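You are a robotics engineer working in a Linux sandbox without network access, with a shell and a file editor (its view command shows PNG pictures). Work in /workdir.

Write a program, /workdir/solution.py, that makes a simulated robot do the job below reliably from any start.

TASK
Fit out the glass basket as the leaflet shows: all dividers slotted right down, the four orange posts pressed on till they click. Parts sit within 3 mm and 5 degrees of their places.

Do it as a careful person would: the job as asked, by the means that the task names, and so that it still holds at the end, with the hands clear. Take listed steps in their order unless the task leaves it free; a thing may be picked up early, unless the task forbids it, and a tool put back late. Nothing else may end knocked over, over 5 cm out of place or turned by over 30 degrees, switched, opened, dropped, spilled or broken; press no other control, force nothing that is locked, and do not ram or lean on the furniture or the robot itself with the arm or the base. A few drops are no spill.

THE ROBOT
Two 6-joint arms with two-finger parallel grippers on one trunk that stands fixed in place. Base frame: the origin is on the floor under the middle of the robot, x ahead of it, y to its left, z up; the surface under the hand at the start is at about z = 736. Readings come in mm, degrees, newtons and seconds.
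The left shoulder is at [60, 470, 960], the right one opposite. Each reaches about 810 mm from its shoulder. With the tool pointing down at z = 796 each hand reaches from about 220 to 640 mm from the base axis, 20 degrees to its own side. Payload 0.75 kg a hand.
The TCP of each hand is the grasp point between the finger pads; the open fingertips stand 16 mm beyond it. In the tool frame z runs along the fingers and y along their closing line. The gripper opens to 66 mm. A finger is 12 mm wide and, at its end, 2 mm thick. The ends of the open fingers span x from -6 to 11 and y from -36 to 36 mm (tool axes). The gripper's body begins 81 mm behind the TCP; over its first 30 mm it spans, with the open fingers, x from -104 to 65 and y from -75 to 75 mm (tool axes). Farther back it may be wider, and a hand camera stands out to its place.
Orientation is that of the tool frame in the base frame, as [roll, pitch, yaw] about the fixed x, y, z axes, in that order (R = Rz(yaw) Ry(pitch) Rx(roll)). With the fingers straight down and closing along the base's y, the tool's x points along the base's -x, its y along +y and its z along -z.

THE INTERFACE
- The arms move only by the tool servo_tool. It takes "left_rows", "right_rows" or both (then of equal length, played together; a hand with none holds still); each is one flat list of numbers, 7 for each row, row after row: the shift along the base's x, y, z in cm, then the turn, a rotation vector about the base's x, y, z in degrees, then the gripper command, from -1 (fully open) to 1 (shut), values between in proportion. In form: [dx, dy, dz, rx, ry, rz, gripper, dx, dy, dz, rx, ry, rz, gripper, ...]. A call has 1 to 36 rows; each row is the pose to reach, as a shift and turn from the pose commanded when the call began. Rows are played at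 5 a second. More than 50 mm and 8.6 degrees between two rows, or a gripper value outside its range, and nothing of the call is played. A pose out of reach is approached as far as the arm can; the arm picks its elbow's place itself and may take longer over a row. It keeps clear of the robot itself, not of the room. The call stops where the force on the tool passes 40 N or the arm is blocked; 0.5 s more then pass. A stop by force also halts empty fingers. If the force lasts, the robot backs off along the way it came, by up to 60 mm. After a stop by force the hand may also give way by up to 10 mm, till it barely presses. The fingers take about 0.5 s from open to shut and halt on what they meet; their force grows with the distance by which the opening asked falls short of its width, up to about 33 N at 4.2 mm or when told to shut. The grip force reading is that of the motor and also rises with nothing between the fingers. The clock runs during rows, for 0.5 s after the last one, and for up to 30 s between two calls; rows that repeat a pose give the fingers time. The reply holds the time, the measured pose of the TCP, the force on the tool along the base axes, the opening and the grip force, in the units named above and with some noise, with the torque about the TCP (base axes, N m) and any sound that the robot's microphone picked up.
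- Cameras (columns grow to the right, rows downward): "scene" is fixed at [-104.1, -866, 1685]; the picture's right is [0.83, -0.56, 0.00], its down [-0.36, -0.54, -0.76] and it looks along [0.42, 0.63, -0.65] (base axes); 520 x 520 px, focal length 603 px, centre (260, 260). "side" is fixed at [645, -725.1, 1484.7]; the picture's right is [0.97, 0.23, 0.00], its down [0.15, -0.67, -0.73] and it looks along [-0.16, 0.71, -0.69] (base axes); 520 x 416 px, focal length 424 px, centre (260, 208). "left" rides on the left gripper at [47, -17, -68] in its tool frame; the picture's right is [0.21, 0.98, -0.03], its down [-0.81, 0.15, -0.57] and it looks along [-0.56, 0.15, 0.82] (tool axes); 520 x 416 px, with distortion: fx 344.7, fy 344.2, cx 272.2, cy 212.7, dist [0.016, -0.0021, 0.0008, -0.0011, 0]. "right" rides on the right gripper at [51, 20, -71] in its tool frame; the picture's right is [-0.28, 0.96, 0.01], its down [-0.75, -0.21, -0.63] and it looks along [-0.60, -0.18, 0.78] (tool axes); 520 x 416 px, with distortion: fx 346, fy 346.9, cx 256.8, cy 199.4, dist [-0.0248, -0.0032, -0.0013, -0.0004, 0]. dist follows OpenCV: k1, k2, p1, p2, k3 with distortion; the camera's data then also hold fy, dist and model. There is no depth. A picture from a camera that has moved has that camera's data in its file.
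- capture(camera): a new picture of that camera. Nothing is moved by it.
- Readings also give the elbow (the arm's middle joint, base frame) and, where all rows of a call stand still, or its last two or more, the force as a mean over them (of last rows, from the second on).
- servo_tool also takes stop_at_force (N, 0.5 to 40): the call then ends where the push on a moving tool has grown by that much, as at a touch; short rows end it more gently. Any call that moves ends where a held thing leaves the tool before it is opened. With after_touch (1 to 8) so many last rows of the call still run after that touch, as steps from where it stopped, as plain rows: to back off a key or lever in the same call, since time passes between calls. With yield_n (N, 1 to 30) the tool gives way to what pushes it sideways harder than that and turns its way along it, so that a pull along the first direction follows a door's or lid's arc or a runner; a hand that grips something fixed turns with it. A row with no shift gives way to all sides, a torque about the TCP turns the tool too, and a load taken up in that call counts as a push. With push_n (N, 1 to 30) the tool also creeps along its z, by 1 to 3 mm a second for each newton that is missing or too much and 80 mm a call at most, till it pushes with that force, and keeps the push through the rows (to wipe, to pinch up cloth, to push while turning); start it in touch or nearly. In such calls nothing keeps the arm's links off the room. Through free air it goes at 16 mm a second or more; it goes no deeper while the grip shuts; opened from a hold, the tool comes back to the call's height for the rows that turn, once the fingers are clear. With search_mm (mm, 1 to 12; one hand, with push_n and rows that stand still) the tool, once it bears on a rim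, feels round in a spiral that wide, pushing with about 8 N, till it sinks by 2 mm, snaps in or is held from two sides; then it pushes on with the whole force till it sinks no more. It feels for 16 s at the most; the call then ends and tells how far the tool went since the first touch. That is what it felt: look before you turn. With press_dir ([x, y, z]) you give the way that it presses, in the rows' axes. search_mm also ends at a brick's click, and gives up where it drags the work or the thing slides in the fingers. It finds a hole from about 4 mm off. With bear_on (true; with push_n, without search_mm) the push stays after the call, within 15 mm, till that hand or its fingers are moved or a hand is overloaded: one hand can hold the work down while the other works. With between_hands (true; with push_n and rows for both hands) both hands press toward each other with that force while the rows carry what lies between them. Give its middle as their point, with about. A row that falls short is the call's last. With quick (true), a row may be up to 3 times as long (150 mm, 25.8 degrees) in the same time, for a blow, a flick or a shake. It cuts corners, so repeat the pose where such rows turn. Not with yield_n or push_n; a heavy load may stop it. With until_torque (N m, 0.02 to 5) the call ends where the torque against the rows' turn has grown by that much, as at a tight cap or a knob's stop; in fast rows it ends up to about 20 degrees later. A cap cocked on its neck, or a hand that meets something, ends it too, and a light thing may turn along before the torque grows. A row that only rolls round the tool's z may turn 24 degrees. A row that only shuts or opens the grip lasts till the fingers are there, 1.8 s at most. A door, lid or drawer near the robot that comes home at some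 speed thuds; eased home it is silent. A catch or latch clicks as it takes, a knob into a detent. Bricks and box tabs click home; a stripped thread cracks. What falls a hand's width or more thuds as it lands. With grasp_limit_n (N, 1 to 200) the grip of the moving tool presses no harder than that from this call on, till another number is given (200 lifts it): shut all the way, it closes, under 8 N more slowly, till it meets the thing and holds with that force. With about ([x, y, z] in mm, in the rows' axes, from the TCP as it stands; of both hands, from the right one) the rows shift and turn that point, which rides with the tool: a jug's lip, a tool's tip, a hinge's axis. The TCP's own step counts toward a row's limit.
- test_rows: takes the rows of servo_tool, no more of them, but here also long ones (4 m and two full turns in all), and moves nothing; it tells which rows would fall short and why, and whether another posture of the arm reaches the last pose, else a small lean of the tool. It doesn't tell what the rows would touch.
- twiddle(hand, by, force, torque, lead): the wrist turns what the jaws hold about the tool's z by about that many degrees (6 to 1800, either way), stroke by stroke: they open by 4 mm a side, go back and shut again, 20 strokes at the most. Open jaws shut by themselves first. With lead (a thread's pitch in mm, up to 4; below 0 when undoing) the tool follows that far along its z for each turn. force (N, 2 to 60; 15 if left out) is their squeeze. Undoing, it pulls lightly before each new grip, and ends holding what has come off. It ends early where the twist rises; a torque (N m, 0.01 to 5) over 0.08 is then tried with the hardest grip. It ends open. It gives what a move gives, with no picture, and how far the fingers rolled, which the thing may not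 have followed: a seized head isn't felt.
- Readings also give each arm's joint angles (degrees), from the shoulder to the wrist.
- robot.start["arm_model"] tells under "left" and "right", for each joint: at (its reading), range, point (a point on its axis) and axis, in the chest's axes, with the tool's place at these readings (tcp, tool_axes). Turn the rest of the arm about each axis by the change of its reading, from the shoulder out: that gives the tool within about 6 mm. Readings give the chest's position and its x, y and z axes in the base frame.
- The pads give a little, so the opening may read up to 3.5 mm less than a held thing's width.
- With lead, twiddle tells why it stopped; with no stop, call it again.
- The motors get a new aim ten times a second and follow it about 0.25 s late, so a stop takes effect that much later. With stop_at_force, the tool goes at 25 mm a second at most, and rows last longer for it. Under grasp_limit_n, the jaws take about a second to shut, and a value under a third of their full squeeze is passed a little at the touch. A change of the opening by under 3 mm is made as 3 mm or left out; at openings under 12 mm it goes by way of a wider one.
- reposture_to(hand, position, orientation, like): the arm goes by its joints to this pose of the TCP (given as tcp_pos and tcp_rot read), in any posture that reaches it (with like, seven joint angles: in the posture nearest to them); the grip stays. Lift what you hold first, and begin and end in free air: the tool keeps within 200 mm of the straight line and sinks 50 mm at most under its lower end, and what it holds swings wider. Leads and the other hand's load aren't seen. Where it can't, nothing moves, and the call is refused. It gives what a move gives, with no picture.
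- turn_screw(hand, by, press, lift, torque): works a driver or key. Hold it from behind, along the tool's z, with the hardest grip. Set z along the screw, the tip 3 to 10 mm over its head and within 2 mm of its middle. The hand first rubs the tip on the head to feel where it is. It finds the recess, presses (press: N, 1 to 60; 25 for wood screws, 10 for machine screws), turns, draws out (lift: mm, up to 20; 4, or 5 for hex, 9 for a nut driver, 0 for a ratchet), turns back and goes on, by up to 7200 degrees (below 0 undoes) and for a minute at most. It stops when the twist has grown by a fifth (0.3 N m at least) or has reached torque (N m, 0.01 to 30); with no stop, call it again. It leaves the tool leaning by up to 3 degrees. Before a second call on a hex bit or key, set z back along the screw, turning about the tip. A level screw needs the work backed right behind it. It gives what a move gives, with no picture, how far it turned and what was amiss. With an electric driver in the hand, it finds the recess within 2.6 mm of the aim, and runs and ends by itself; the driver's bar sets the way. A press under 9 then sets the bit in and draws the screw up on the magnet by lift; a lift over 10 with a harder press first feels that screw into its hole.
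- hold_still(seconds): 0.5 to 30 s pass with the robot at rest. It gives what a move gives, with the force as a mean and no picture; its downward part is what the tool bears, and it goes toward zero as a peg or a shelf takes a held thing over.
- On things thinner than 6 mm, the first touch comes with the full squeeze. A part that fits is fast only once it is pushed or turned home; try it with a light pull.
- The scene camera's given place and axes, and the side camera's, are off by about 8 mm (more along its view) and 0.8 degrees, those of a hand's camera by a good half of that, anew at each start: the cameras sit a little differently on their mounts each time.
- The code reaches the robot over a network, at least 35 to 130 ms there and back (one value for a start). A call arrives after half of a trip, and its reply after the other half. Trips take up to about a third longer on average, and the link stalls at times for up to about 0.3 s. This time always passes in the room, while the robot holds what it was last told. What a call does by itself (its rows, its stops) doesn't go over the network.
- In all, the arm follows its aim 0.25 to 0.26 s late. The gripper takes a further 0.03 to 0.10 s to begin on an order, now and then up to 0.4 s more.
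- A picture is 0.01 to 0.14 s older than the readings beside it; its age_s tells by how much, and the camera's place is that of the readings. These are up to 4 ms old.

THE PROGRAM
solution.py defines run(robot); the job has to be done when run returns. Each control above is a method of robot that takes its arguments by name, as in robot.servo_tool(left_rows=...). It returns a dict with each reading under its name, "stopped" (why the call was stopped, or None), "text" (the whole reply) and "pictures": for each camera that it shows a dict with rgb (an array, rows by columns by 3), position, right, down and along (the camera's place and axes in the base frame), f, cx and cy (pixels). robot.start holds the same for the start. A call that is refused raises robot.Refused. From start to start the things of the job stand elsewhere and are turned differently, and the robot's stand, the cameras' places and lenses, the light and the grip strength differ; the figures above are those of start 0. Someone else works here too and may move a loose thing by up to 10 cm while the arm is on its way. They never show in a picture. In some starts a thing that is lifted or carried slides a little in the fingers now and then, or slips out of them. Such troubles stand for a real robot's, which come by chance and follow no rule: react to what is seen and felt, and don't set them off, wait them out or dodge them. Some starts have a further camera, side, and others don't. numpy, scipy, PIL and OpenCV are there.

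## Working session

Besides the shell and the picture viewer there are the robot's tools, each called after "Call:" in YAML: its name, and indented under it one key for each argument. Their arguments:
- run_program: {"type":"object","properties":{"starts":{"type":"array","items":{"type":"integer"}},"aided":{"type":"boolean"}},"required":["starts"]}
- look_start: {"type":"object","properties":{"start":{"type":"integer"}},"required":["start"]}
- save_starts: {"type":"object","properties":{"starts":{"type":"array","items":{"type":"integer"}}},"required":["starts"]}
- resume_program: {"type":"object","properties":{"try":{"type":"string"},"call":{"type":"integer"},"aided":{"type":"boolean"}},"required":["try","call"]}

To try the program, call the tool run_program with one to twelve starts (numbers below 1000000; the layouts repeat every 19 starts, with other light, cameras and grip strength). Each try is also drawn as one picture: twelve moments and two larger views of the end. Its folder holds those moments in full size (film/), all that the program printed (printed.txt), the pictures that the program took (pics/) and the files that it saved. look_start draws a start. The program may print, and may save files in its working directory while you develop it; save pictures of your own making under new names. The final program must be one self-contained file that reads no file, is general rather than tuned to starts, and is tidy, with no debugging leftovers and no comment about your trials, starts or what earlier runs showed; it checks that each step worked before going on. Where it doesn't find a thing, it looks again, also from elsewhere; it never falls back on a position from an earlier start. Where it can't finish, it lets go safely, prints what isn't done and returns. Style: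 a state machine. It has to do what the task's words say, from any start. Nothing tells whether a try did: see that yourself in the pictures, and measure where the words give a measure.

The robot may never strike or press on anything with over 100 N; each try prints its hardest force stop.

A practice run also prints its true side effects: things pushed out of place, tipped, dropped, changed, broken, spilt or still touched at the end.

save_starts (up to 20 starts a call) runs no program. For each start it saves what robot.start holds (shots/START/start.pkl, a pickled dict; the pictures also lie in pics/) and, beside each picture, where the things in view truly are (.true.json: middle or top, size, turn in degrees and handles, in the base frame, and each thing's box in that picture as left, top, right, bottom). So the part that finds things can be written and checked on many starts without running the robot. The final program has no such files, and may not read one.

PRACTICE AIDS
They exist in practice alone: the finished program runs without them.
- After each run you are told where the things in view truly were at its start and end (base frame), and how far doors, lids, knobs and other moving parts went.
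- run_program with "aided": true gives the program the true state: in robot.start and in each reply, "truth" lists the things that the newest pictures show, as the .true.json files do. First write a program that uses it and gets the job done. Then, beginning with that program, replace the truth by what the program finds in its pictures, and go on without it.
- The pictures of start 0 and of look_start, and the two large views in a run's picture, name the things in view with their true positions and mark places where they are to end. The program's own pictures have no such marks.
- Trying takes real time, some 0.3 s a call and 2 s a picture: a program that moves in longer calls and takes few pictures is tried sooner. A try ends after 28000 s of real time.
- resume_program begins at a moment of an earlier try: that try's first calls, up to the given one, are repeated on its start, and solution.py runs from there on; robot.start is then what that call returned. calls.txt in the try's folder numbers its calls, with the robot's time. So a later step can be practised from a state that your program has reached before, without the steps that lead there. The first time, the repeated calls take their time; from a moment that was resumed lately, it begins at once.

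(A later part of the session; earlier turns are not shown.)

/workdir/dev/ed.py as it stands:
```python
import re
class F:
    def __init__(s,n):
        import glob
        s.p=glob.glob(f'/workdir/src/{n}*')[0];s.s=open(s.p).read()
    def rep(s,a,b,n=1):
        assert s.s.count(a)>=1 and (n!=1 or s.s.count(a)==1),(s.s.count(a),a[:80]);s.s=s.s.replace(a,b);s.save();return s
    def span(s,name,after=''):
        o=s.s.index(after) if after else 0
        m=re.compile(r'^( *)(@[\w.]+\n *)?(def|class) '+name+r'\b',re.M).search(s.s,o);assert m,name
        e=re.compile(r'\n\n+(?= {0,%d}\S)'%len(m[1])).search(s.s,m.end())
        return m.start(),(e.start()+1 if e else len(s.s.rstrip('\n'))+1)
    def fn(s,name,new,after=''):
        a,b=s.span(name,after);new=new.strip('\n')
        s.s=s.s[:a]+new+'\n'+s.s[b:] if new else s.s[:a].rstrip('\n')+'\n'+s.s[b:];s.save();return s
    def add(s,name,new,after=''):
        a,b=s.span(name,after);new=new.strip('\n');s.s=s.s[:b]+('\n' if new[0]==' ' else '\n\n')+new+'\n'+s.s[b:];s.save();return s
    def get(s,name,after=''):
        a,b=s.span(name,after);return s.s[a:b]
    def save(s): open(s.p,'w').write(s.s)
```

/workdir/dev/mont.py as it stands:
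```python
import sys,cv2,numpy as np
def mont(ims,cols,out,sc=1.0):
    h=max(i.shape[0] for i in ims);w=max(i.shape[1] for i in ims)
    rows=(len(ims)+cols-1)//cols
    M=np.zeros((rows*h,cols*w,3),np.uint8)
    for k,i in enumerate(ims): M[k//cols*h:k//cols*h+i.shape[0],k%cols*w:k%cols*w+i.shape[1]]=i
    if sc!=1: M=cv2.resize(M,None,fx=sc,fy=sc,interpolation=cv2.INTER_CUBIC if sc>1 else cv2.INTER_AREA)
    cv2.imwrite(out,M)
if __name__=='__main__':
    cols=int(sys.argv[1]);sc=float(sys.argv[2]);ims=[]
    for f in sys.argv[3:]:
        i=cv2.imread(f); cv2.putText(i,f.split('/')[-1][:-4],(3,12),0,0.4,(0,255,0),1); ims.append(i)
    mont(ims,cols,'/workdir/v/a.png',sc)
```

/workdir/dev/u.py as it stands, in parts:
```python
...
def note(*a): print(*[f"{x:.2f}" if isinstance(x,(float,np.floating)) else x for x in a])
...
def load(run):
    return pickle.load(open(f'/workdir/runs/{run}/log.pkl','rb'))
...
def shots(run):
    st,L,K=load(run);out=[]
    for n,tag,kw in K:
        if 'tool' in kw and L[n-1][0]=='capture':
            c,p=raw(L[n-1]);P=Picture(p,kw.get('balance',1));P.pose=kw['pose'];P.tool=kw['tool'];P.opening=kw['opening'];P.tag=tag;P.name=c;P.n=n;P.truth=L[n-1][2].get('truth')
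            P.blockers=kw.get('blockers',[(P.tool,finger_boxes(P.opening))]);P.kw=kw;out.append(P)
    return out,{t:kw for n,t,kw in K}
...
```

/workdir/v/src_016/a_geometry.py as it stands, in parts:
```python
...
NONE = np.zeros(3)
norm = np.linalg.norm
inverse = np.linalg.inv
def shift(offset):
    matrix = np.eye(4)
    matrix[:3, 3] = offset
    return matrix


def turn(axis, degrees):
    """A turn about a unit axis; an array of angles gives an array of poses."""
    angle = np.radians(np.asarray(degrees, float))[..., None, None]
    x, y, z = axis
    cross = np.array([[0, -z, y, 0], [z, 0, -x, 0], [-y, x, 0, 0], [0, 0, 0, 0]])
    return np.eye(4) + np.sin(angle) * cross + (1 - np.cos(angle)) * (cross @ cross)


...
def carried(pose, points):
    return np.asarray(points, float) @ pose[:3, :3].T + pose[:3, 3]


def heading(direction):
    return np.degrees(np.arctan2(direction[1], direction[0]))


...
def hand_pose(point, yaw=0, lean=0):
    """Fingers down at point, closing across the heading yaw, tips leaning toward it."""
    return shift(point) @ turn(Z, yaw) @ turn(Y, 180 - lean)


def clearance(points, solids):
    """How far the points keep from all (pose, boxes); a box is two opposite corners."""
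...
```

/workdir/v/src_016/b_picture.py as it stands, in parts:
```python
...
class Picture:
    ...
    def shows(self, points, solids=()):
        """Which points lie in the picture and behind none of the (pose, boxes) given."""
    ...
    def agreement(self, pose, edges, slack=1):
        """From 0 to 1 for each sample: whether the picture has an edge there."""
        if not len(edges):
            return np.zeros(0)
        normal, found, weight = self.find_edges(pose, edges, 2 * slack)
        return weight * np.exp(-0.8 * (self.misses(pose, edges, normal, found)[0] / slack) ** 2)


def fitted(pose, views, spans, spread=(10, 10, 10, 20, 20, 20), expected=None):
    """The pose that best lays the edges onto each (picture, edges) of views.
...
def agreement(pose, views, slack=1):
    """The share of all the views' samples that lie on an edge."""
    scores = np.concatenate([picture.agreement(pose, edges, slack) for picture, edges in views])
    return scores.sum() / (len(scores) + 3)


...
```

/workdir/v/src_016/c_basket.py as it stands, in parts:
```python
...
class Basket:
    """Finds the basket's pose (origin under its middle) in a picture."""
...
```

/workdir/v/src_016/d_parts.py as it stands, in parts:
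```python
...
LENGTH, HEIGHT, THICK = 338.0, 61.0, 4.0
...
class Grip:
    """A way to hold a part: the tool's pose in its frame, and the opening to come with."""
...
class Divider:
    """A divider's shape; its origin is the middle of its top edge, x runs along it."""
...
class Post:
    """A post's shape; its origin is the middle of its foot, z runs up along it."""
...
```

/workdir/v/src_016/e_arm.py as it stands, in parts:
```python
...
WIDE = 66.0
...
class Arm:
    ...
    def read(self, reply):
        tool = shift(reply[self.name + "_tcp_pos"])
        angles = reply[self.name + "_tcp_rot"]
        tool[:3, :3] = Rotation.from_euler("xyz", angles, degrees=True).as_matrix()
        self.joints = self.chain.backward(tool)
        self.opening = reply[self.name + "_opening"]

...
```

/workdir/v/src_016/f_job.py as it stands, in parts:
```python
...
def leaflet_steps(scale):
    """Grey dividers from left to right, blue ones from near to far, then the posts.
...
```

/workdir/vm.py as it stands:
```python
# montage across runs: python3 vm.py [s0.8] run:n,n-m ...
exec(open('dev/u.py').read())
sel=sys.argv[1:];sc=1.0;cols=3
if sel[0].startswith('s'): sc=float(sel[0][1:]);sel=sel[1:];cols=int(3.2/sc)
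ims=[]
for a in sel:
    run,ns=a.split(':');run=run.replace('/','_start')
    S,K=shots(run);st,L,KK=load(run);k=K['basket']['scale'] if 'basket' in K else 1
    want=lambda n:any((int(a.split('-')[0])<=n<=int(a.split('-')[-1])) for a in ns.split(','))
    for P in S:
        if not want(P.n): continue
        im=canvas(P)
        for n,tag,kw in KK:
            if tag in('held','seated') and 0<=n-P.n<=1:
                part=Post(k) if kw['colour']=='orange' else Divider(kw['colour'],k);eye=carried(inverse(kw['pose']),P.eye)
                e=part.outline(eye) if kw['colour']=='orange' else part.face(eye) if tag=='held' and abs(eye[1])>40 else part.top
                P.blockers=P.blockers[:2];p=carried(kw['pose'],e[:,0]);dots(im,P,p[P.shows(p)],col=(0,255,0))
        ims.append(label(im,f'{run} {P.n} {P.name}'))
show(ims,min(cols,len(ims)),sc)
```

```bash
cd /workdir && cat > t22.py <<'E'
exec(open('dev/u.py').read())
rng=np.random.default_rng(0);R=[]
for f in sorted(glob.glob('runs/016_*')):
    run=f[5:];S,K=shots(run);st,L,KK=load(run);k=K['basket']['scale'];S={P.n:P for P in S};B=Basket(k)
    for n,tag,kw in KK:
        if tag!='held' or kw['colour']=='orange': continue
        D=Divider(kw['colour'],k);own,other=S[n-1],S[n];solids=[(kw['basket'],B.boxes)]
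        for j in range(3):
            d=np.array([rng.uniform(-25,25),0,rng.uniform(-20,20)*(j==2)])*(j>0)
            guess=pose=kw['pose']@shift(d)@turn(Y,rng.uniform(-6,6)*(j==2))
            for spans in ((4, 3), (2, 1.5)):
                face = D.face(carried(inverse(pose), other.eye));face = face[other.shows(carried(pose, face[:, 0]), solids)]
                pose = fitted(pose, [(other, face)], spans,(0.15, 3, 0.15, 5, 0.3, 5), guess)
            a=other.agreement(pose,face);up=np.abs(face[:,1,2])>.5;top=~up&(face[:,0,2]>-2);bot=~up&(face[:,0,2]<-D.size[2]+2);win=~up&~top&~bot
            err=np.abs(carried(inverse(kw['pose'])@pose,D.corners)-D.corners).max()
            R.append([j,err,kw['colour']=='grey',*[a[m].sum()/(m.sum()+3) for m in(up,~up,top,bot,win)]])
R=np.array(R);np.save('/tmp/R.npy',R)
for g in(0,1):
    G=R[(R[:,0]==0)&(R[:,2]==g)];print('true',g,len(G));print(np.percentile(G[:,3:],[0,2,10,50],axis=0))
W=R[R[:,1]>4];G=R[R[:,0]==0]
for nm,f in(('min',lambda A:np.minimum(A[:,3],A[:,4])),('min1.3',lambda A:np.minimum(A[:,3],1.3*A[:,4])),('max',lambda A:np.minimum(A[:,3],A[:,5:7].max(1))),('up',lambda A:A[:,3]),('geo',lambda A:(A[:,3]**2*A[:,4])**(1/3))):
    print(nm,np.sort(f(G))[:6],np.sort(f(W))[-6:],len(W))
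E
python3 t22.py
```

```text
true 0 110
[[0.66 0.61 0.24 0.56 0.4 ]
 [0.72 0.7  0.46 0.78 0.47]
 [0.76 0.76 0.56 0.84 0.59]
 [0.83 0.86 0.77 0.91 0.74]]
true 1 100
[[0.46 0.49 0.29 0.45 0.22]
 [0.51 0.54 0.39 0.52 0.26]
 [0.59 0.68 0.52 0.66 0.31]
 [0.72 0.78 0.74 0.86 0.45]]
min [0.46 0.49 0.49 0.51 0.53 0.54] [0.37 0.38 0.39 0.41 0.42 0.45] 372
min1.3 [0.46 0.49 0.51 0.53 0.56 0.57] [0.43 0.45 0.45 0.48 0.48 0.5 ] 372
max [0.45 0.46 0.49 0.51 0.53 0.56] [0.45 0.45 0.45 0.46 0.46 0.55] 372
up [0.46 0.49 0.51 0.53 0.56 0.57] [0.62 0.67 0.71 0.71 0.73 0.75] 372
geo [0.53 0.55 0.57 0.58 0.59 0.61] [0.5  0.51 0.52 0.53 0.57 0.6 ] 372
```

```bash
cd /workdir && cat > t23.py <<'E'
exec(open('dev/u.py').read())
for f in sorted(glob.glob('runs/014_*')):
    run=f[5:];st,L,KK=load(run)
    for n,tag,kw in KK:
        if tag!='survey': continue
        T={}
        for m in range(max(0,n-38),n):
            for t in L[m][2].get('truth') or []:
                if 'divider' in t['name'] or 'post' in t['name']: T[t['name'],tuple(np.round(np.array(t['centre'])/3))]=t
        z=kw['basket'][2,3]
        odd=[t for t in T.values() if 'divider' in t['name'] and not (55<t['foot_top_z'][1]-t['foot_top_z'][0]<63 and t['size'][1]<8)]
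        if n<100: print(list(T.values())[0])
        print(run,n,[(t['name'][:4],np.array(t['centre']).round().tolist()[:2],(np.array(t['foot_top_z'])-z).round().tolist()) for t in odd])
E
python3 t23.py | cut -c1-420 | head -12;  python3 vm.py s0.8 016/103:329-336
```

```text
{'name': 'grey divider', 'centre': [480.0, -265.0, 765.0], 'size': [319.0, 4.0, 57.0], 'yaw': 174.0, 'tilt': 0, 'foot_top_z': [736.0, 793.0]}
014_start14 57 []
014_start14 109 []
014_start14 160 []
014_start14 214 []
014_start14 264 [('blue', [466.0, -414.0], [2.0, 42.0])]
014_start14 307 [('blue', [466.0, -414.0], [2.0, 42.0])]
014_start14 349 [('blue', [466.0, -414.0], [2.0, 42.0])]
{'name': 'grey divider', 'centre': [520.0, -337.0, 781.0], 'size': [329.0, 4.0, 59.0], 'yaw': 17.0, 'tilt': 0, 'foot_top_z': [751.0, 810.0]}
014_start16 57 []
014_start16 109 []
014_start16 161 []
```

View /workdir/v/a.png

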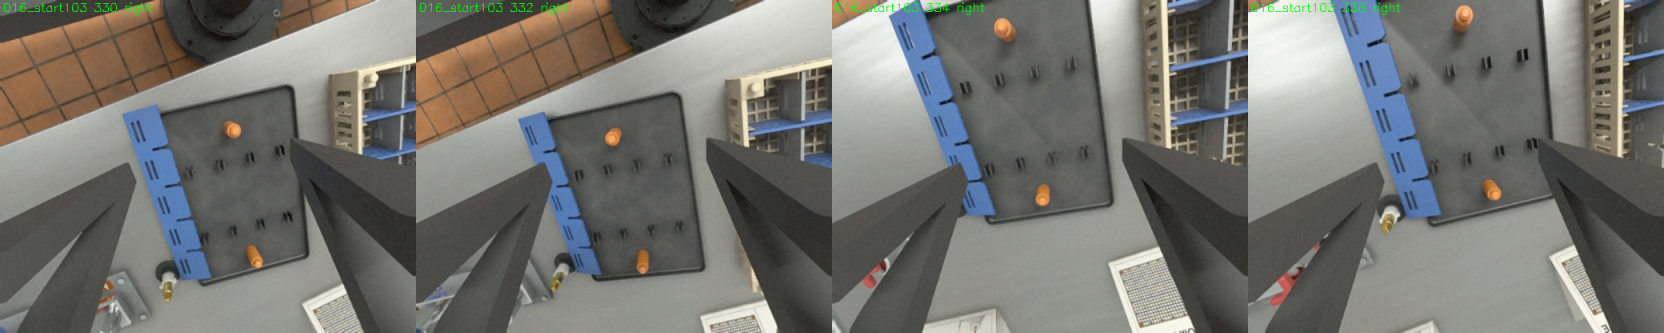

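```bash
cd /workdir && cat > t23.py <<'E'
exec(open('dev/u.py').read())
for f in sorted(glob.glob('runs/014_*')):
    run=f[5:];st,L,KK=load(run)
    for n,tag,kw in KK:
        if tag!='survey': continue
        T={}
        for m in range(max(0,n-38),n):
            for t in L[m][2].get('truth') or []:
                if 'divider' in t['name'] or 'post' in t['name']: T[t['name'],tuple(np.round(np.array(t['centre'])/3))]=t
        z=kw['basket'][2,3]
        odd=[t for t in T.values() if t['tilt']>4]
        if odd: print(run[9:],n,*[f"{t['name'][:4]} {t['centre'][0]:.0f},{t['centre'][1]:.0f},{t['centre'][2]-z:.0f} y{t['yaw']:.0f} t{t['tilt']};" for t in odd])
E
python3 t23.py | cut -c1-420
```

```text
14 109 grey 467,399,32 y175 t5;
14 160 grey 467,399,32 y175 t5;
14 214 grey 467,399,32 y175 t5;
14 264 grey 467,399,32 y175 t5; blue 466,-414,22 y174 t51;
14 307 grey 467,399,32 y175 t5; blue 466,-414,22 y174 t51;
14 349 grey 467,399,32 y175 t5; blue 466,-414,22 y174 t51;
16 265 blue 496,-48,42 y69 t90;
16 308 blue 496,-48,42 y69 t90;
16 350 blue 496,-48,42 y69 t90;
4 266 grey 475,-216,33 y-175 t5; blue 479,-242,23 y5 t51;
4 309 grey 475,-216,33 y-175 t5; blue 479,-242,23 y5 t51;
4 351 grey 475,-216,33 y-175 t5; blue 479,-242,23 y5 t51;
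8 108 grey 429,473,23 y4 t89;
8 160 grey 429,473,23 y4 t89; grey 511,202,40 y177 t93;
8 210 grey 429,473,23 y4 t89; grey 511,202,40 y177 t93;
8 263 grey 429,473,23 y4 t89; grey 512,203,40 y177 t90; blue 483,69,57 y-94 t89;
8 306 grey 429,473,23 y4 t89; grey 512,203,40 y177 t90; blue 483,69,57 y-94 t89;
8 348 grey 429,473,23 y4 t89; grey 512,203,40 y177 t90; blue 483,69,57 y-94 t89;
```

```bash
cd /workdir && python3 vm.py s0.8 014/8:93,97,142,155,231,242 014/14:260 014/4:262
```

```text
(no output)
```

View /workdir/v/a.png

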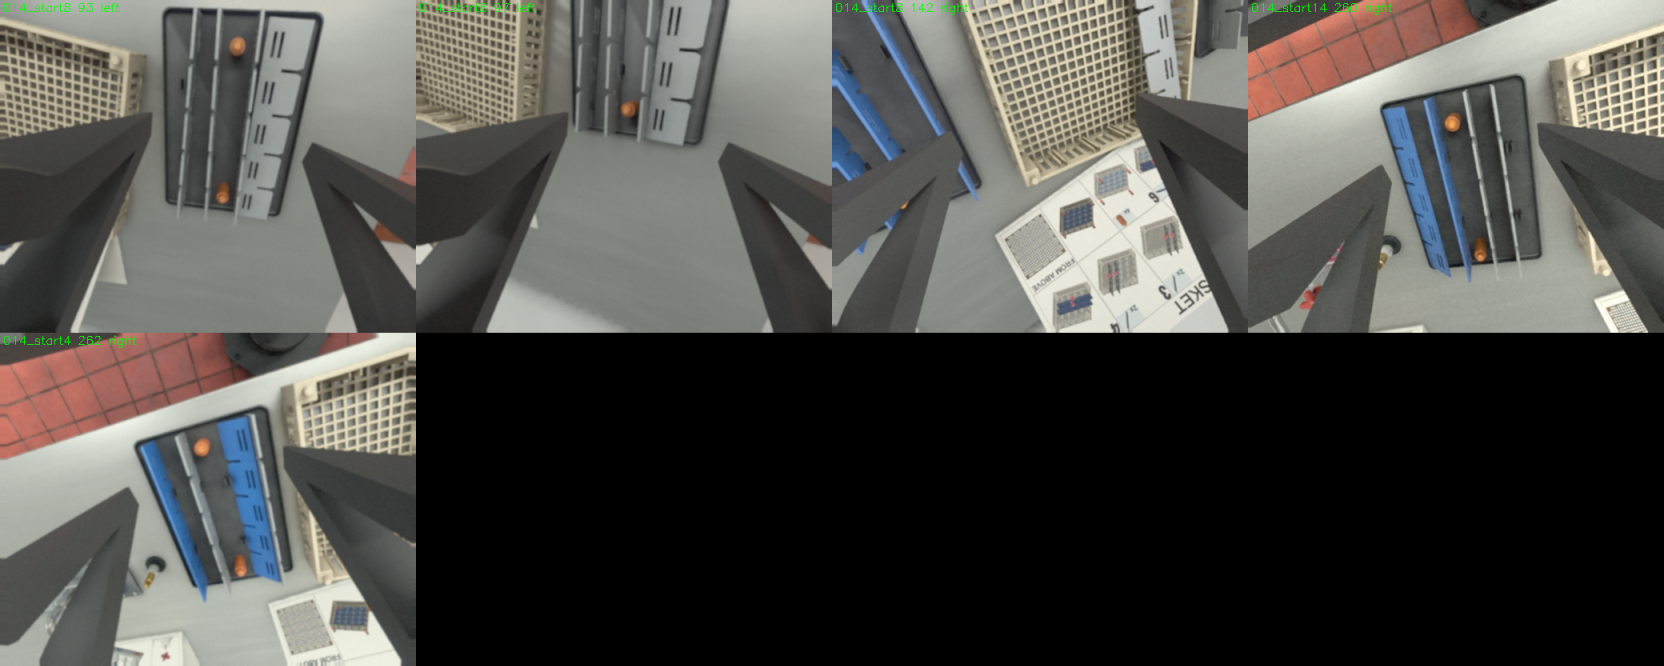

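```bash
cd /workdir
cat > p4.py <<'E'
exec(open('dev/ed.py').read())
b=F('b')
b.fn('ray','''
    def ray(self, pixels):
        """The way from the eye through each pixel, to a depth of 1."""
        return (pixels - self.centre) / self.focal @ self.pose[:3, :2].T + self.pose[:3, 2]
''')
b.add('best_matches','''
def strokes(pictures):
    """The straight edges on whose two ends two of the pictures agree, as pairs of points."""
    sights = []
    for picture in pictures:
        lines = cv2.createLineSegmentDetector().detect(np.uint8(14 * np.sqrt(picture.gray)))[0]
        lines = np.reshape([] if lines is None else lines, (-1, 2, 2))
        sights.append((picture.eye, picture.ray(lines[norm(np.ptp(lines, axis=1), axis=1) > 18])))
    for (eye, rays), (other_eye, other_rays) in itertools.combinations(sights, 2):
        normals = np.cross(rays[:, None], other_rays)
        sizes = norm(normals, axis=3) + 1e-9
        depths = (np.cross(other_eye - eye, other_rays) * normals).sum(3) / sizes ** 2
        meeting = (np.abs(normals @ (other_eye - eye)) < 3 * sizes).all(2)
        yield from (eye + depths[..., None] * rays[:, None])[meeting]
''')
d=F('d')
d.add('standing_dividers','''
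def fallen_dividers(pictures, table, scale, colour, solids):
    """The dividers of a colour that lie or lean anyhow, clear of the solids.

    The search starts from each stroke as long as a window, or as the edge between two slots.
    """
    model, found = Divider(colour, scale), []
    outline = np.r_[model.outer[::2], model.inner]
    cell = np.array([[point, np.cross(normal, Y), NONE, NONE] for point, normal in outline
                     if abs(point[0]) < 40])
    anchors = [(length * scale, (z if colour == "blue" else HEIGHT - z) * scale)
               for length, z in ((33, 24.2), (56, HEIGHT))]
    for ends, (length, depth) in itertools.product(list(strokes(pictures)), anchors):
        way, middle = ends[1] - ends[0], ends.mean(0)
        if (abs(norm(way) - length) > 5 or abs(way[2]) > 0.35 * length
                or not 0 < middle[2] - table[2, 3] < 130
                or clearance([middle], solids + [(part.pose, part.boxes) for part in found]) < 2):
            continue
        line = shift(middle) @ turn(Z, heading(way)) @ turn(Y, heading([norm(way[:2]), -way[2]]))
        views = [(picture, cell) for picture in pictures if picture.shows(ends, solids).all()]
        if len(views) < 2: continue
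        pose = max(line @ turn(X, np.arange(0, 360, 6)) @ shift(depth * Z),
                   key=lambda option: agreement(option, views, 2))
        pose = fitted(pose, views, (4, 3, 2))
        first = agreement(pose, views, 1.5)
        DBG.append(first)
        if first < 0.55:
            continue
        score, pose = max((model.refined(pictures, pose @ shift(x * scale * X), solids)
                           for x in range(-136, 137, 68)), key=lambda find: find[0])
        note('fallen', length, first, score, carried(pose, -model.size[2] / 2 * Z) - table[2, 3] * Z, pose[2, :3])
        if score > 0.55:
            found.append(Divider(colour, scale))
            found[-1].pose = pose
    return found
''')
d.add('views','''
    def refined(self, pictures, pose, solids=(), spread=(10, 10, 10, 20, 20, 20)):
        """How well its face fits the pictures at best near a pose, and where."""
        faces = [self.face(carried(inverse(pose), picture.eye)) for picture in pictures]
        views = [(picture, face[picture.shows(carried(pose, face[:, 0]), solids)])
                 for picture, face in zip(pictures, faces)]
        pose = fitted(pose, views, (6, 4, 3, 2, 1.5), spread)
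        return min(agreement(pose, [(picture, face[np.abs(face[:, 1, k]) > 0.5])
                                    for picture, face in views]) for k in (0, 2)), pose
''')
E
python3 p4.py; cat > t24.py <<'E'
exec(open('dev/u.py').read())
def case(run,n):
    S,K=shots(run);st,L,KK=load(run);k=K['basket']['scale'];S=[P for P in S if P.n<=n][-16:]
    kw=[kw for m,t,kw in KK if t=='survey' and m==n]
    B=Basket(k);pose=K['basket']['pose'];parts=[]
    if kw: pose=kw[0]['basket'];B.contents=kw[0]['contents'];parts=kw[0]['parts']
    else: B.contents=[(s.seat,s.part.boxes) for s in leaflet_steps(k)[:7]]
    solids=B.solids(pose)+[(p,(Post(k) if c=='orange' else Divider(c,k)).boxes) for c,p in parts]
    return [S[i:i+4] for i in range(0,16,4)],pose,k,solids
if __name__=='__main__':
  for run,n,c in (('014_start8',160,'grey'),('014_start8',263,'blue'),('014_start14',264,'blue'),('014_start16',265,'blue'),('014_start4',266,'blue'),('016_start103',336,'blue'))[int(sys.argv[1])::2]:
    scans,pose,k,solids=case(run,n);print('==',run,n,c)
    for sc in scans:
        DBG=[];N=[];note=lambda *a:N.append(a);t=time.time();F=fallen_dividers(sc,pose,k,c,solids)
        print('  seeds',len(DBG),'fits',len(N),'%.0fs'%(time.time()-t),'bad',np.sort([a[3] for a in N if a[3]<=.55])[-3:])
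        for a in N:
            if a[3]>.55: print('     ',np.array(a[1:4]),*a[4:])
E
python3 t24.py 0 > /tmp/a.txt & python3 t24.py 1 >/tmp/b.txt; wait; cat /tmp/a.txt /tmp/b.txt
```

```text
== 014_start8 160 grey
  seeds 30 fits 11 5s bad [0.49 0.49 0.49]
      [30.14  0.77  0.83] [509.84 200.36  41.06] [-0.19 -0.98 -0.07]
      [30.14  0.62  0.86] [509.98 200.35  40.96] [-0.19 -0.98 -0.08]
      [51.14  0.95  0.83] [509.82 200.36  41.06] [ 0.19  0.98 -0.08]
      [30.14  0.57  0.58] [448.88 203.83  29.23] [-0.18 -0.98 -0.08]
  seeds 26 fits 25 7s bad [0.53 0.53 0.54]
      [30.14  0.65  0.67] [325.83 209.78   6.81] [ 0.21  0.98 -0.  ]
      [30.14  0.75  0.66] [509.42 200.01  41.95] [-0.18 -0.98 -0.02]
      [30.14  0.71  0.59] [506.53 194.26  55.92] [-0.18 -0.68 -0.71]
      [30.14  0.74  0.85] [509.48 200.28  41.79] [ 0.19  0.98 -0.02]
  seeds 21 fits 9 3s bad [0.25 0.54]
      [30.14  0.78  0.86] [427.23 471.9   24.59] [ 0.   -1.    0.02]
      [30.14  0.6   0.82] [427.77 472.03  24.13] [ 0. -1. -0.]
      [30.14  0.65  0.86] [427.94 471.99  23.92] [ 0.   -1.    0.01]
      [30.14  0.6   0.86] [427.9  472.    23.99] [ 0.   -1.    0.01]
      [51.14  0.7   0.87] [435.62 385.3   26.78] [ 0.01 -0.03  1.  ]
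      [30.14  0.83  0.58] [632.13 195.36  69.83] [-0.22 -0.97 -0.1 ]
      [30.14  0.61  0.55] [511.26 199.27  31.3 ] [0.06 0.8  0.59]
  seeds 4 fits 2 1s bad [0.44 0.49]
== 014_start14 264 blue
  seeds 8 fits 8 3s bad [0.44 0.47 0.49]
  seeds 10 fits 10 3s bad [0.54 0.54 0.55]
      [31.07  0.65  0.78] [359.78 -10.74   5.8 ] [0.11 0.1  0.99]
      [52.73  0.86  0.7 ] [645.75  59.22  37.2 ] [ 0.01  0.4  -0.91]
      [52.73  0.7   0.57] [777.13  40.37 104.77] [-0.3  -0.76 -0.57]
  seeds 5 fits 5 1s bad [0.34 0.35 0.36]
  seeds 24 fits 16 5s bad [0.46 0.49 0.53]
      [31.07  0.59  0.62] [ 464.28 -421.47   24.51] [-0.   -0.83  0.55]
      [31.07  0.71  0.6 ] [ 206.26 -609.8    49.01] [ 0.21 -0.26 -0.94]
      [31.07  0.66  0.69] [ 464.28 -421.56   24.45] [-0.   -0.83  0.56]
      [31.07  0.63  0.57] [ 464.25 -421.38   24.69] [-0.   -0.83  0.55]
      [31.07  0.64  0.64] [ 464.81 -425.48   16.29] [-0.01  0.72  0.7 ]
== 014_start4 266 blue
  seeds 6 fits 4 1s bad [0.35 0.43 0.55]
      [55.17  0.69  0.65] [357.55  24.79  29.68] [-0.   -0.42 -0.91]
  seeds 18 fits 18 6s bad [0.41 0.43 0.46]
      [55.17  0.63  0.61] [674.16 256.75  56.55] [ 0.2   0.97 -0.14]
      [55.17  0.65  0.79] [ 471.11 -245.89   23.22] [-0.   -0.76  0.65]
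      [55.17  0.76  0.63] [422.81  76.07  64.77] [ 0.02 -0.99 -0.14]
      [55.17  0.62  0.64] [647.34 237.83  93.6 ] [ 0.41  0.52 -0.75]
      [32.51  0.63  0.81] [ 471.41 -246.1    22.11] [-0.01  0.77  0.64]
  seeds 0 fits 0 0s bad []
  seeds 18 fits 12 4s bad [0.48 0.5  0.53]
      [32.51  0.77  0.86] [ 471.17 -244.94   23.93] [ 0.   -0.79  0.61]
      [32.51  0.61  0.55] [ 469.74 -242.56   31.03] [0.01 0.87 0.5 ]
      [32.51  0.7   0.6 ] [ 233.1  -519.08  119.07] [-0.41 -0.23 -0.88]
== 014_start8 263 blue
  seeds 32 fits 16 6s bad [0.43 0.49 0.54]
      [30.14  0.77  0.68] [510.18 201.27  41.87] [-0.2   0.98  0.02]
      [30.14  0.59  0.69] [510.2  201.23  41.86] [-0.2   0.98  0.03]
      [30.14  0.95  0.9 ] [481.23  67.74  58.3 ] [-0.08  1.    0.02]
      [30.14  0.77  0.9 ] [481.24  67.74  58.29] [-0.08  1.    0.02]
      [30.14  0.61  0.89] [481.14  67.75  58.46] [ 0.08 -1.    0.02]
      [51.14  0.61  0.56] [734.49 -47.82  16.19] [0.24 0.29 0.93]
      [51.14  0.63  0.55] [737.17 -47.68  14.41] [0.26 0.29 0.92]
  seeds 19 fits 14 5s bad [0.46 0.46 0.49]
      [30.14  0.63  0.89] [481.01  67.08  58.69] [ 0.08 -1.    0.02]
      [30.14  0.76  0.64] [692.   139.39  17.16] [ 0.38 -0.6  -0.7 ]
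  seeds 19 fits 7 3s bad [0.36 0.39]
      [30.14  0.74  0.82] [427.5  471.79  24.77] [-0.    1.   -0.01]
      [30.14  0.58  0.8 ] [427.78 471.91  24.47] [-0.    1.    0.01]
      [30.14  0.61  0.83] [428.09 471.85  24.26] [-0.  1. -0.]
      [30.14  0.58  0.83] [428.01 471.85  24.35] [-0.  1. -0.]
      [30.14  0.68  0.81] [481.76  67.19  56.86] [-0.06  1.    0.03]
  seeds 3 fits 0 0s bad []
== 014_start16 265 blue
  seeds 31 fits 25 8s bad [0.52 0.52 0.54]
      [31.96  0.77  0.63] [520.96  16.68  31.36] [ 0.15  0.98 -0.09]
      [54.24  0.92  0.55] [692.27  25.71  40.47] [-0.24  0.61 -0.76]
      [54.24  0.63  0.77] [750.68 -95.85  12.75] [-0.26 -0.6  -0.76]
      [54.24  0.66  0.56] [774.06 -77.4   31.68] [-0.23 -0.05 -0.97]
      [31.96  0.79  0.83] [498.63 -43.98  42.68] [ 0.2   0.98 -0.01]
      [54.24  0.78  0.56] [738.84 232.95 134.13] [-0.   -0.82  0.57]
  seeds 16 fits 13 4s bad [0.39 0.52 0.54]
      [31.96  0.64  0.68] [543.42  76.6   17.47] [-0.19 -0.98 -0.01]
      [31.96  0.9   0.9 ] [498.39 -44.11  42.91] [ 0.2   0.98 -0.  ]
      [54.24  0.65  0.55] [714.45 180.61  98.73] [ 0.26  0.66 -0.7 ]
      [31.96  0.9   0.9 ] [498.4  -44.11  42.89] [ 0.2   0.98 -0.  ]
      [31.96  0.68  0.86] [498.21 -44.11  43.09] [ 0.2   0.98 -0.02]
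  seeds 12 fits 5 2s bad [0.49 0.49 0.51]
      [31.96  0.72  0.6 ] [738.09  84.16  -6.7 ] [-0.15  0.7   0.7 ]
  seeds 1 fits 1 0s bad []
      [31.96  0.64  0.6 ] [ 934.08 -634.82  121.63] [-0.22  0.82 -0.53]
== 016_start103 336 blue
  seeds 10 fits 8 3s bad [0.42 0.45 0.47]
      [51.12  0.59  0.55] [857.52 102.48 124.5 ] [-0.34  0.23  0.91]
  seeds 15 fits 15 5s bad [0.52 0.54 0.55]
      [51.12  0.7   0.72] [507.84 133.64  41.41] [ 0.05 -0.48 -0.88]
      [51.12  0.75  0.77] [542.14   0.17  32.47] [-0.05 -0.16 -0.99]
      [30.13  0.82  0.73] [490.65   2.87  37.31] [-0.33 -0.16 -0.93]
      [51.12  0.73  0.55] [774.09 -47.97  11.78] [-0.32 -0.68 -0.66]
  seeds 0 fits 0 0s bad []
  seeds 13 fits 8 3s bad [0.29 0.45 0.45]
      [51.12  0.91  0.88] [ 445.32 -356.14   12.19] [-0.02 -0.95 -0.3 ]
      [30.13  0.91  0.88] [ 445.33 -356.14   12.19] [ 0.02  0.95 -0.3 ]
      [30.13  0.7   0.88] [ 445.33 -356.15   12.15] [-0.02 -0.95 -0.3 ]
      [30.13  0.61  0.73] [ 445.15 -356.17   14.03] [-0.02 -0.94 -0.35]
      [30.13  0.68  0.9 ] [ 445.23 -355.67   12.89] [-0.02 -0.95 -0.3 ]
```

```bash
cd /workdir && cat > p5.py <<'E'
exec(open('dev/ed.py').read())
d=F('d')
d.fn('refined','',after='class Divider')
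d.fn('fallen_dividers','''
class FallenDivider(Divider):
    """A divider that lies or leans anyhow; it may be taken across its width, too."""

    def __init__(self, colour, scale):
        super().__init__(colour, scale)
        self.grips = self.grips + width_grips(scale)

    def depth(self, z):
        """The depth under the top of what is z from the edge without slots."""
        return (z if self.colour == "blue" else HEIGHT - z) * self.scale

    def refined(self, pictures, pose, solids=(), spread=(10, 10, 10, 20, 20, 20)):
        """How well its face's edges and colour fit the pictures near a pose, and where."""
        faces = [self.face(carried(inverse(pose), picture.eye)) for picture in pictures]
        views = [(picture, face[picture.shows(carried(pose, face[:, 0]), solids)])
                 for picture, face in zip(pictures, faces)]
        pose = fitted(pose, views, (6, 4, 3, 2, 1.5), spread)
        edges = min(agreement(pose, [(picture, face[np.abs(face[:, 1, k]) > 0.5])
                                     for picture, face in views]) for k in (0, 2))
        spots = carried(pose, [[(cell + x) * self.scale, 0, -self.depth(z)] for z in (5, 33, 42, 51)
                               for cell in range(-136, 137, 68) for x in (-20, -7, 7, 20)])
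        plain = []
        for picture in pictures:
            colours = picture.colours(spots)[picture.shows(spots, solids)] + 5
            if len(colours):
                even = np.abs(np.log(colours / np.median(colours, 0))).max(1) < 0.25
                plain += list(even & ((colours[:, 2] > 1.5 * colours[:, 0]) == (self.colour == "blue")))
        self.dbg = edges, sum(plain) / (len(plain) + 10)
        return edges * sum(plain) / (len(plain) + 10), pose

    def sightings(self, pictures, table, solids):
        """Scores and poses, from each stroke as long as a window or the edge between two slots."""
        cell = np.array([[point, np.cross(normal, Y), NONE, NONE]
                         for point, normal in [*self.outer[::2], *self.inner] if abs(point[0]) < 40])
        for ends, (length, z) in itertools.product(strokes(pictures), ((33, 24.2), (56, HEIGHT))):
            way, middle = ends[1] - ends[0], ends.mean(0)
            if (abs(norm(way) / self.scale - length) > 5 or abs(way[2]) > 0.35 * length
                    or not 0 < middle[2] - table[2, 3] < 130 or clearance([middle], solids) < 2):
                continue
            line = shift(middle) @ turn(Z, heading(way)) @ turn(Y, heading([norm(way[:2]), -way[2]]))
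            views = [(picture, cell) for picture in pictures if picture.shows(ends, solids).all()]
            if len(views) > 1:
                pose = max(line @ turn(X, np.arange(0, 360, 6)) @ shift(self.depth(z) * Z),
                           key=lambda option: agreement(option, views, 2))
                pose = fitted(pose, views, (4, 3, 2))
                if agreement(pose, views, 1.5) > 0.55:
                    for x in range(-136, 137, 68):
                        yield self.refined(pictures, pose @ shift(x * self.scale * X), solids)
''')
d.add('divider_grips','''
@functools.cache
def width_grips(scale):
    """Across the width, with the fingertips just past the far face or level with it."""
    face = shift(-HEIGHT / 2 * scale * Z) @ turn(X, 90)
    return [Grip(1 + (offset + abs(lean)) / 100 - depth / 10,
                 face @ turn(Z, yaw) @ hand_pose([-offset * scale, 0, -depth], 0, lean)
                 @ shift([-3, 0, -16]), WIDE)
            for yaw, offset, depth, lean
            in itertools.product((0, 180), (0, 68), (2, 7), (-15, 0, 15, 30))]
''')
E
python3 p5.py; python3 - <<'E'
s=open('/workdir/t24.py').read()
s=s[:s.index("    for sc in scans:")]+'''    for sc in scans:
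        D=FallenDivider(c,k);t=time.time();N=sorted([(s,D.dbg,p) for s,p in D.sightings(sc,pose,solids)],key=lambda a:-a[0]);M=[]
        for s,g,p in N:
            m=carried(p,-D.size[2]/2*Z)-pose[2,3]*Z
            if len(M)<2 and s>.2 and all(norm(m-o)>3 for o in M): M.append(m);print('     ',np.r_[s,g],m,p[2,:3])
        print('  fits',len(N),'%.0fs'%(time.time()-t))
'''
open('/workdir/t24.py','w').write(s)
E
python3 t24.py 0 > /tmp/a.txt & python3 t24.py 1 >/tmp/b.txt; wait; cat /tmp/a.txt /tmp/b.txt | grep -v fits
```

```text
== 014_start8 160 grey
      [0.85 0.9  0.94] [509.84 200.36  41.03] [ 0.19  0.98 -0.07]
      [0.55 0.59 0.93] [449.08 203.81  29.22] [-0.18 -0.98 -0.08]
      [0.76 0.85 0.89] [509.48 200.28  41.79] [ 0.19  0.98 -0.02]
      [0.62 0.74 0.83] [448.37 203.14  30.52] [ 0.18  0.98 -0.02]
      [0.83 0.86 0.96] [427.9  472.    23.99] [ 0.   -1.    0.01]
      [0.56 0.61 0.93] [365.23 467.23  24.12] [-0.   -1.    0.01]
      [0.26 0.44 0.59] [ 647.69 -176.75   -4.03] [ 0.   -0.64 -0.77]
      [0.24 0.42 0.57] [ 607.54 -189.18   45.91] [ 0.   -0.68  0.73]
== 014_start14 264 blue
      [0.62 0.69 0.91] [ 464.25 -421.54   24.55] [0.   0.83 0.56]
      [0.55 0.64 0.86] [ 464.81 -425.48   16.29] [-0.01  0.72  0.7 ]
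== 014_start4 266 blue
      [0.69 0.81 0.86] [ 471.41 -246.1    22.11] [-0.01  0.77  0.64]
      [0.34 0.57 0.59] [ 405.36 -251.57   21.18] [0.01 0.77 0.64]
      [0.83 0.87 0.96] [ 471.2  -245.26   23.84] [ 0.   -0.78  0.62]
      [0.59 0.64 0.93] [ 471.92 -244.32   21.05] [ 0.01 -0.82  0.58]
== 014_start8 263 blue
      [0.87 0.9  0.96] [481.24  67.73  58.29] [-0.08  1.    0.02]
      [0.35 0.46 0.77] [485.87 129.41  53.16] [-0.07  1.    0.03]
      [0.86 0.89 0.97] [480.99  67.07  58.61] [-0.08  1.    0.02]
      [0.46 0.51 0.91] [486.03 129.51  52.47] [ 0.09 -1.    0.02]
      [0.72 0.81 0.89] [481.76  67.19  56.86] [-0.06  1.    0.03]
      [0.34 0.48 0.71] [486.3  130.08  54.99] [-0.03  1.    0.01]
== 014_start16 265 blue
      [0.79 0.83 0.96] [498.63 -43.98  42.68] [ 0.2   0.98 -0.01]
      [0.5  0.6  0.84] [ 475.64 -104.73   55.82] [-0.22 -0.98 -0.02]
      [0.87 0.9  0.96] [498.4  -44.12  42.92] [0.2  0.98 0.  ]
      [0.54 0.64 0.84] [520.92  16.29  29.86] [-0.2  -0.98 -0.01]
      [0.4  0.49 0.83] [503.47 -46.22  37.22] [ 0.15  0.98 -0.15]
      [0.37 0.51 0.73] [524.91  14.42  25.71] [ 0.1   0.99 -0.12]
== 016_start103 336 blue
      [0.86 0.9  0.95] [ 445.23 -355.67   12.89] [-0.02 -0.95 -0.3 ]
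      [0.53 0.62 0.85] [ 383.3  -355.08   10.68] [ 0.01  0.95 -0.3 ]
```

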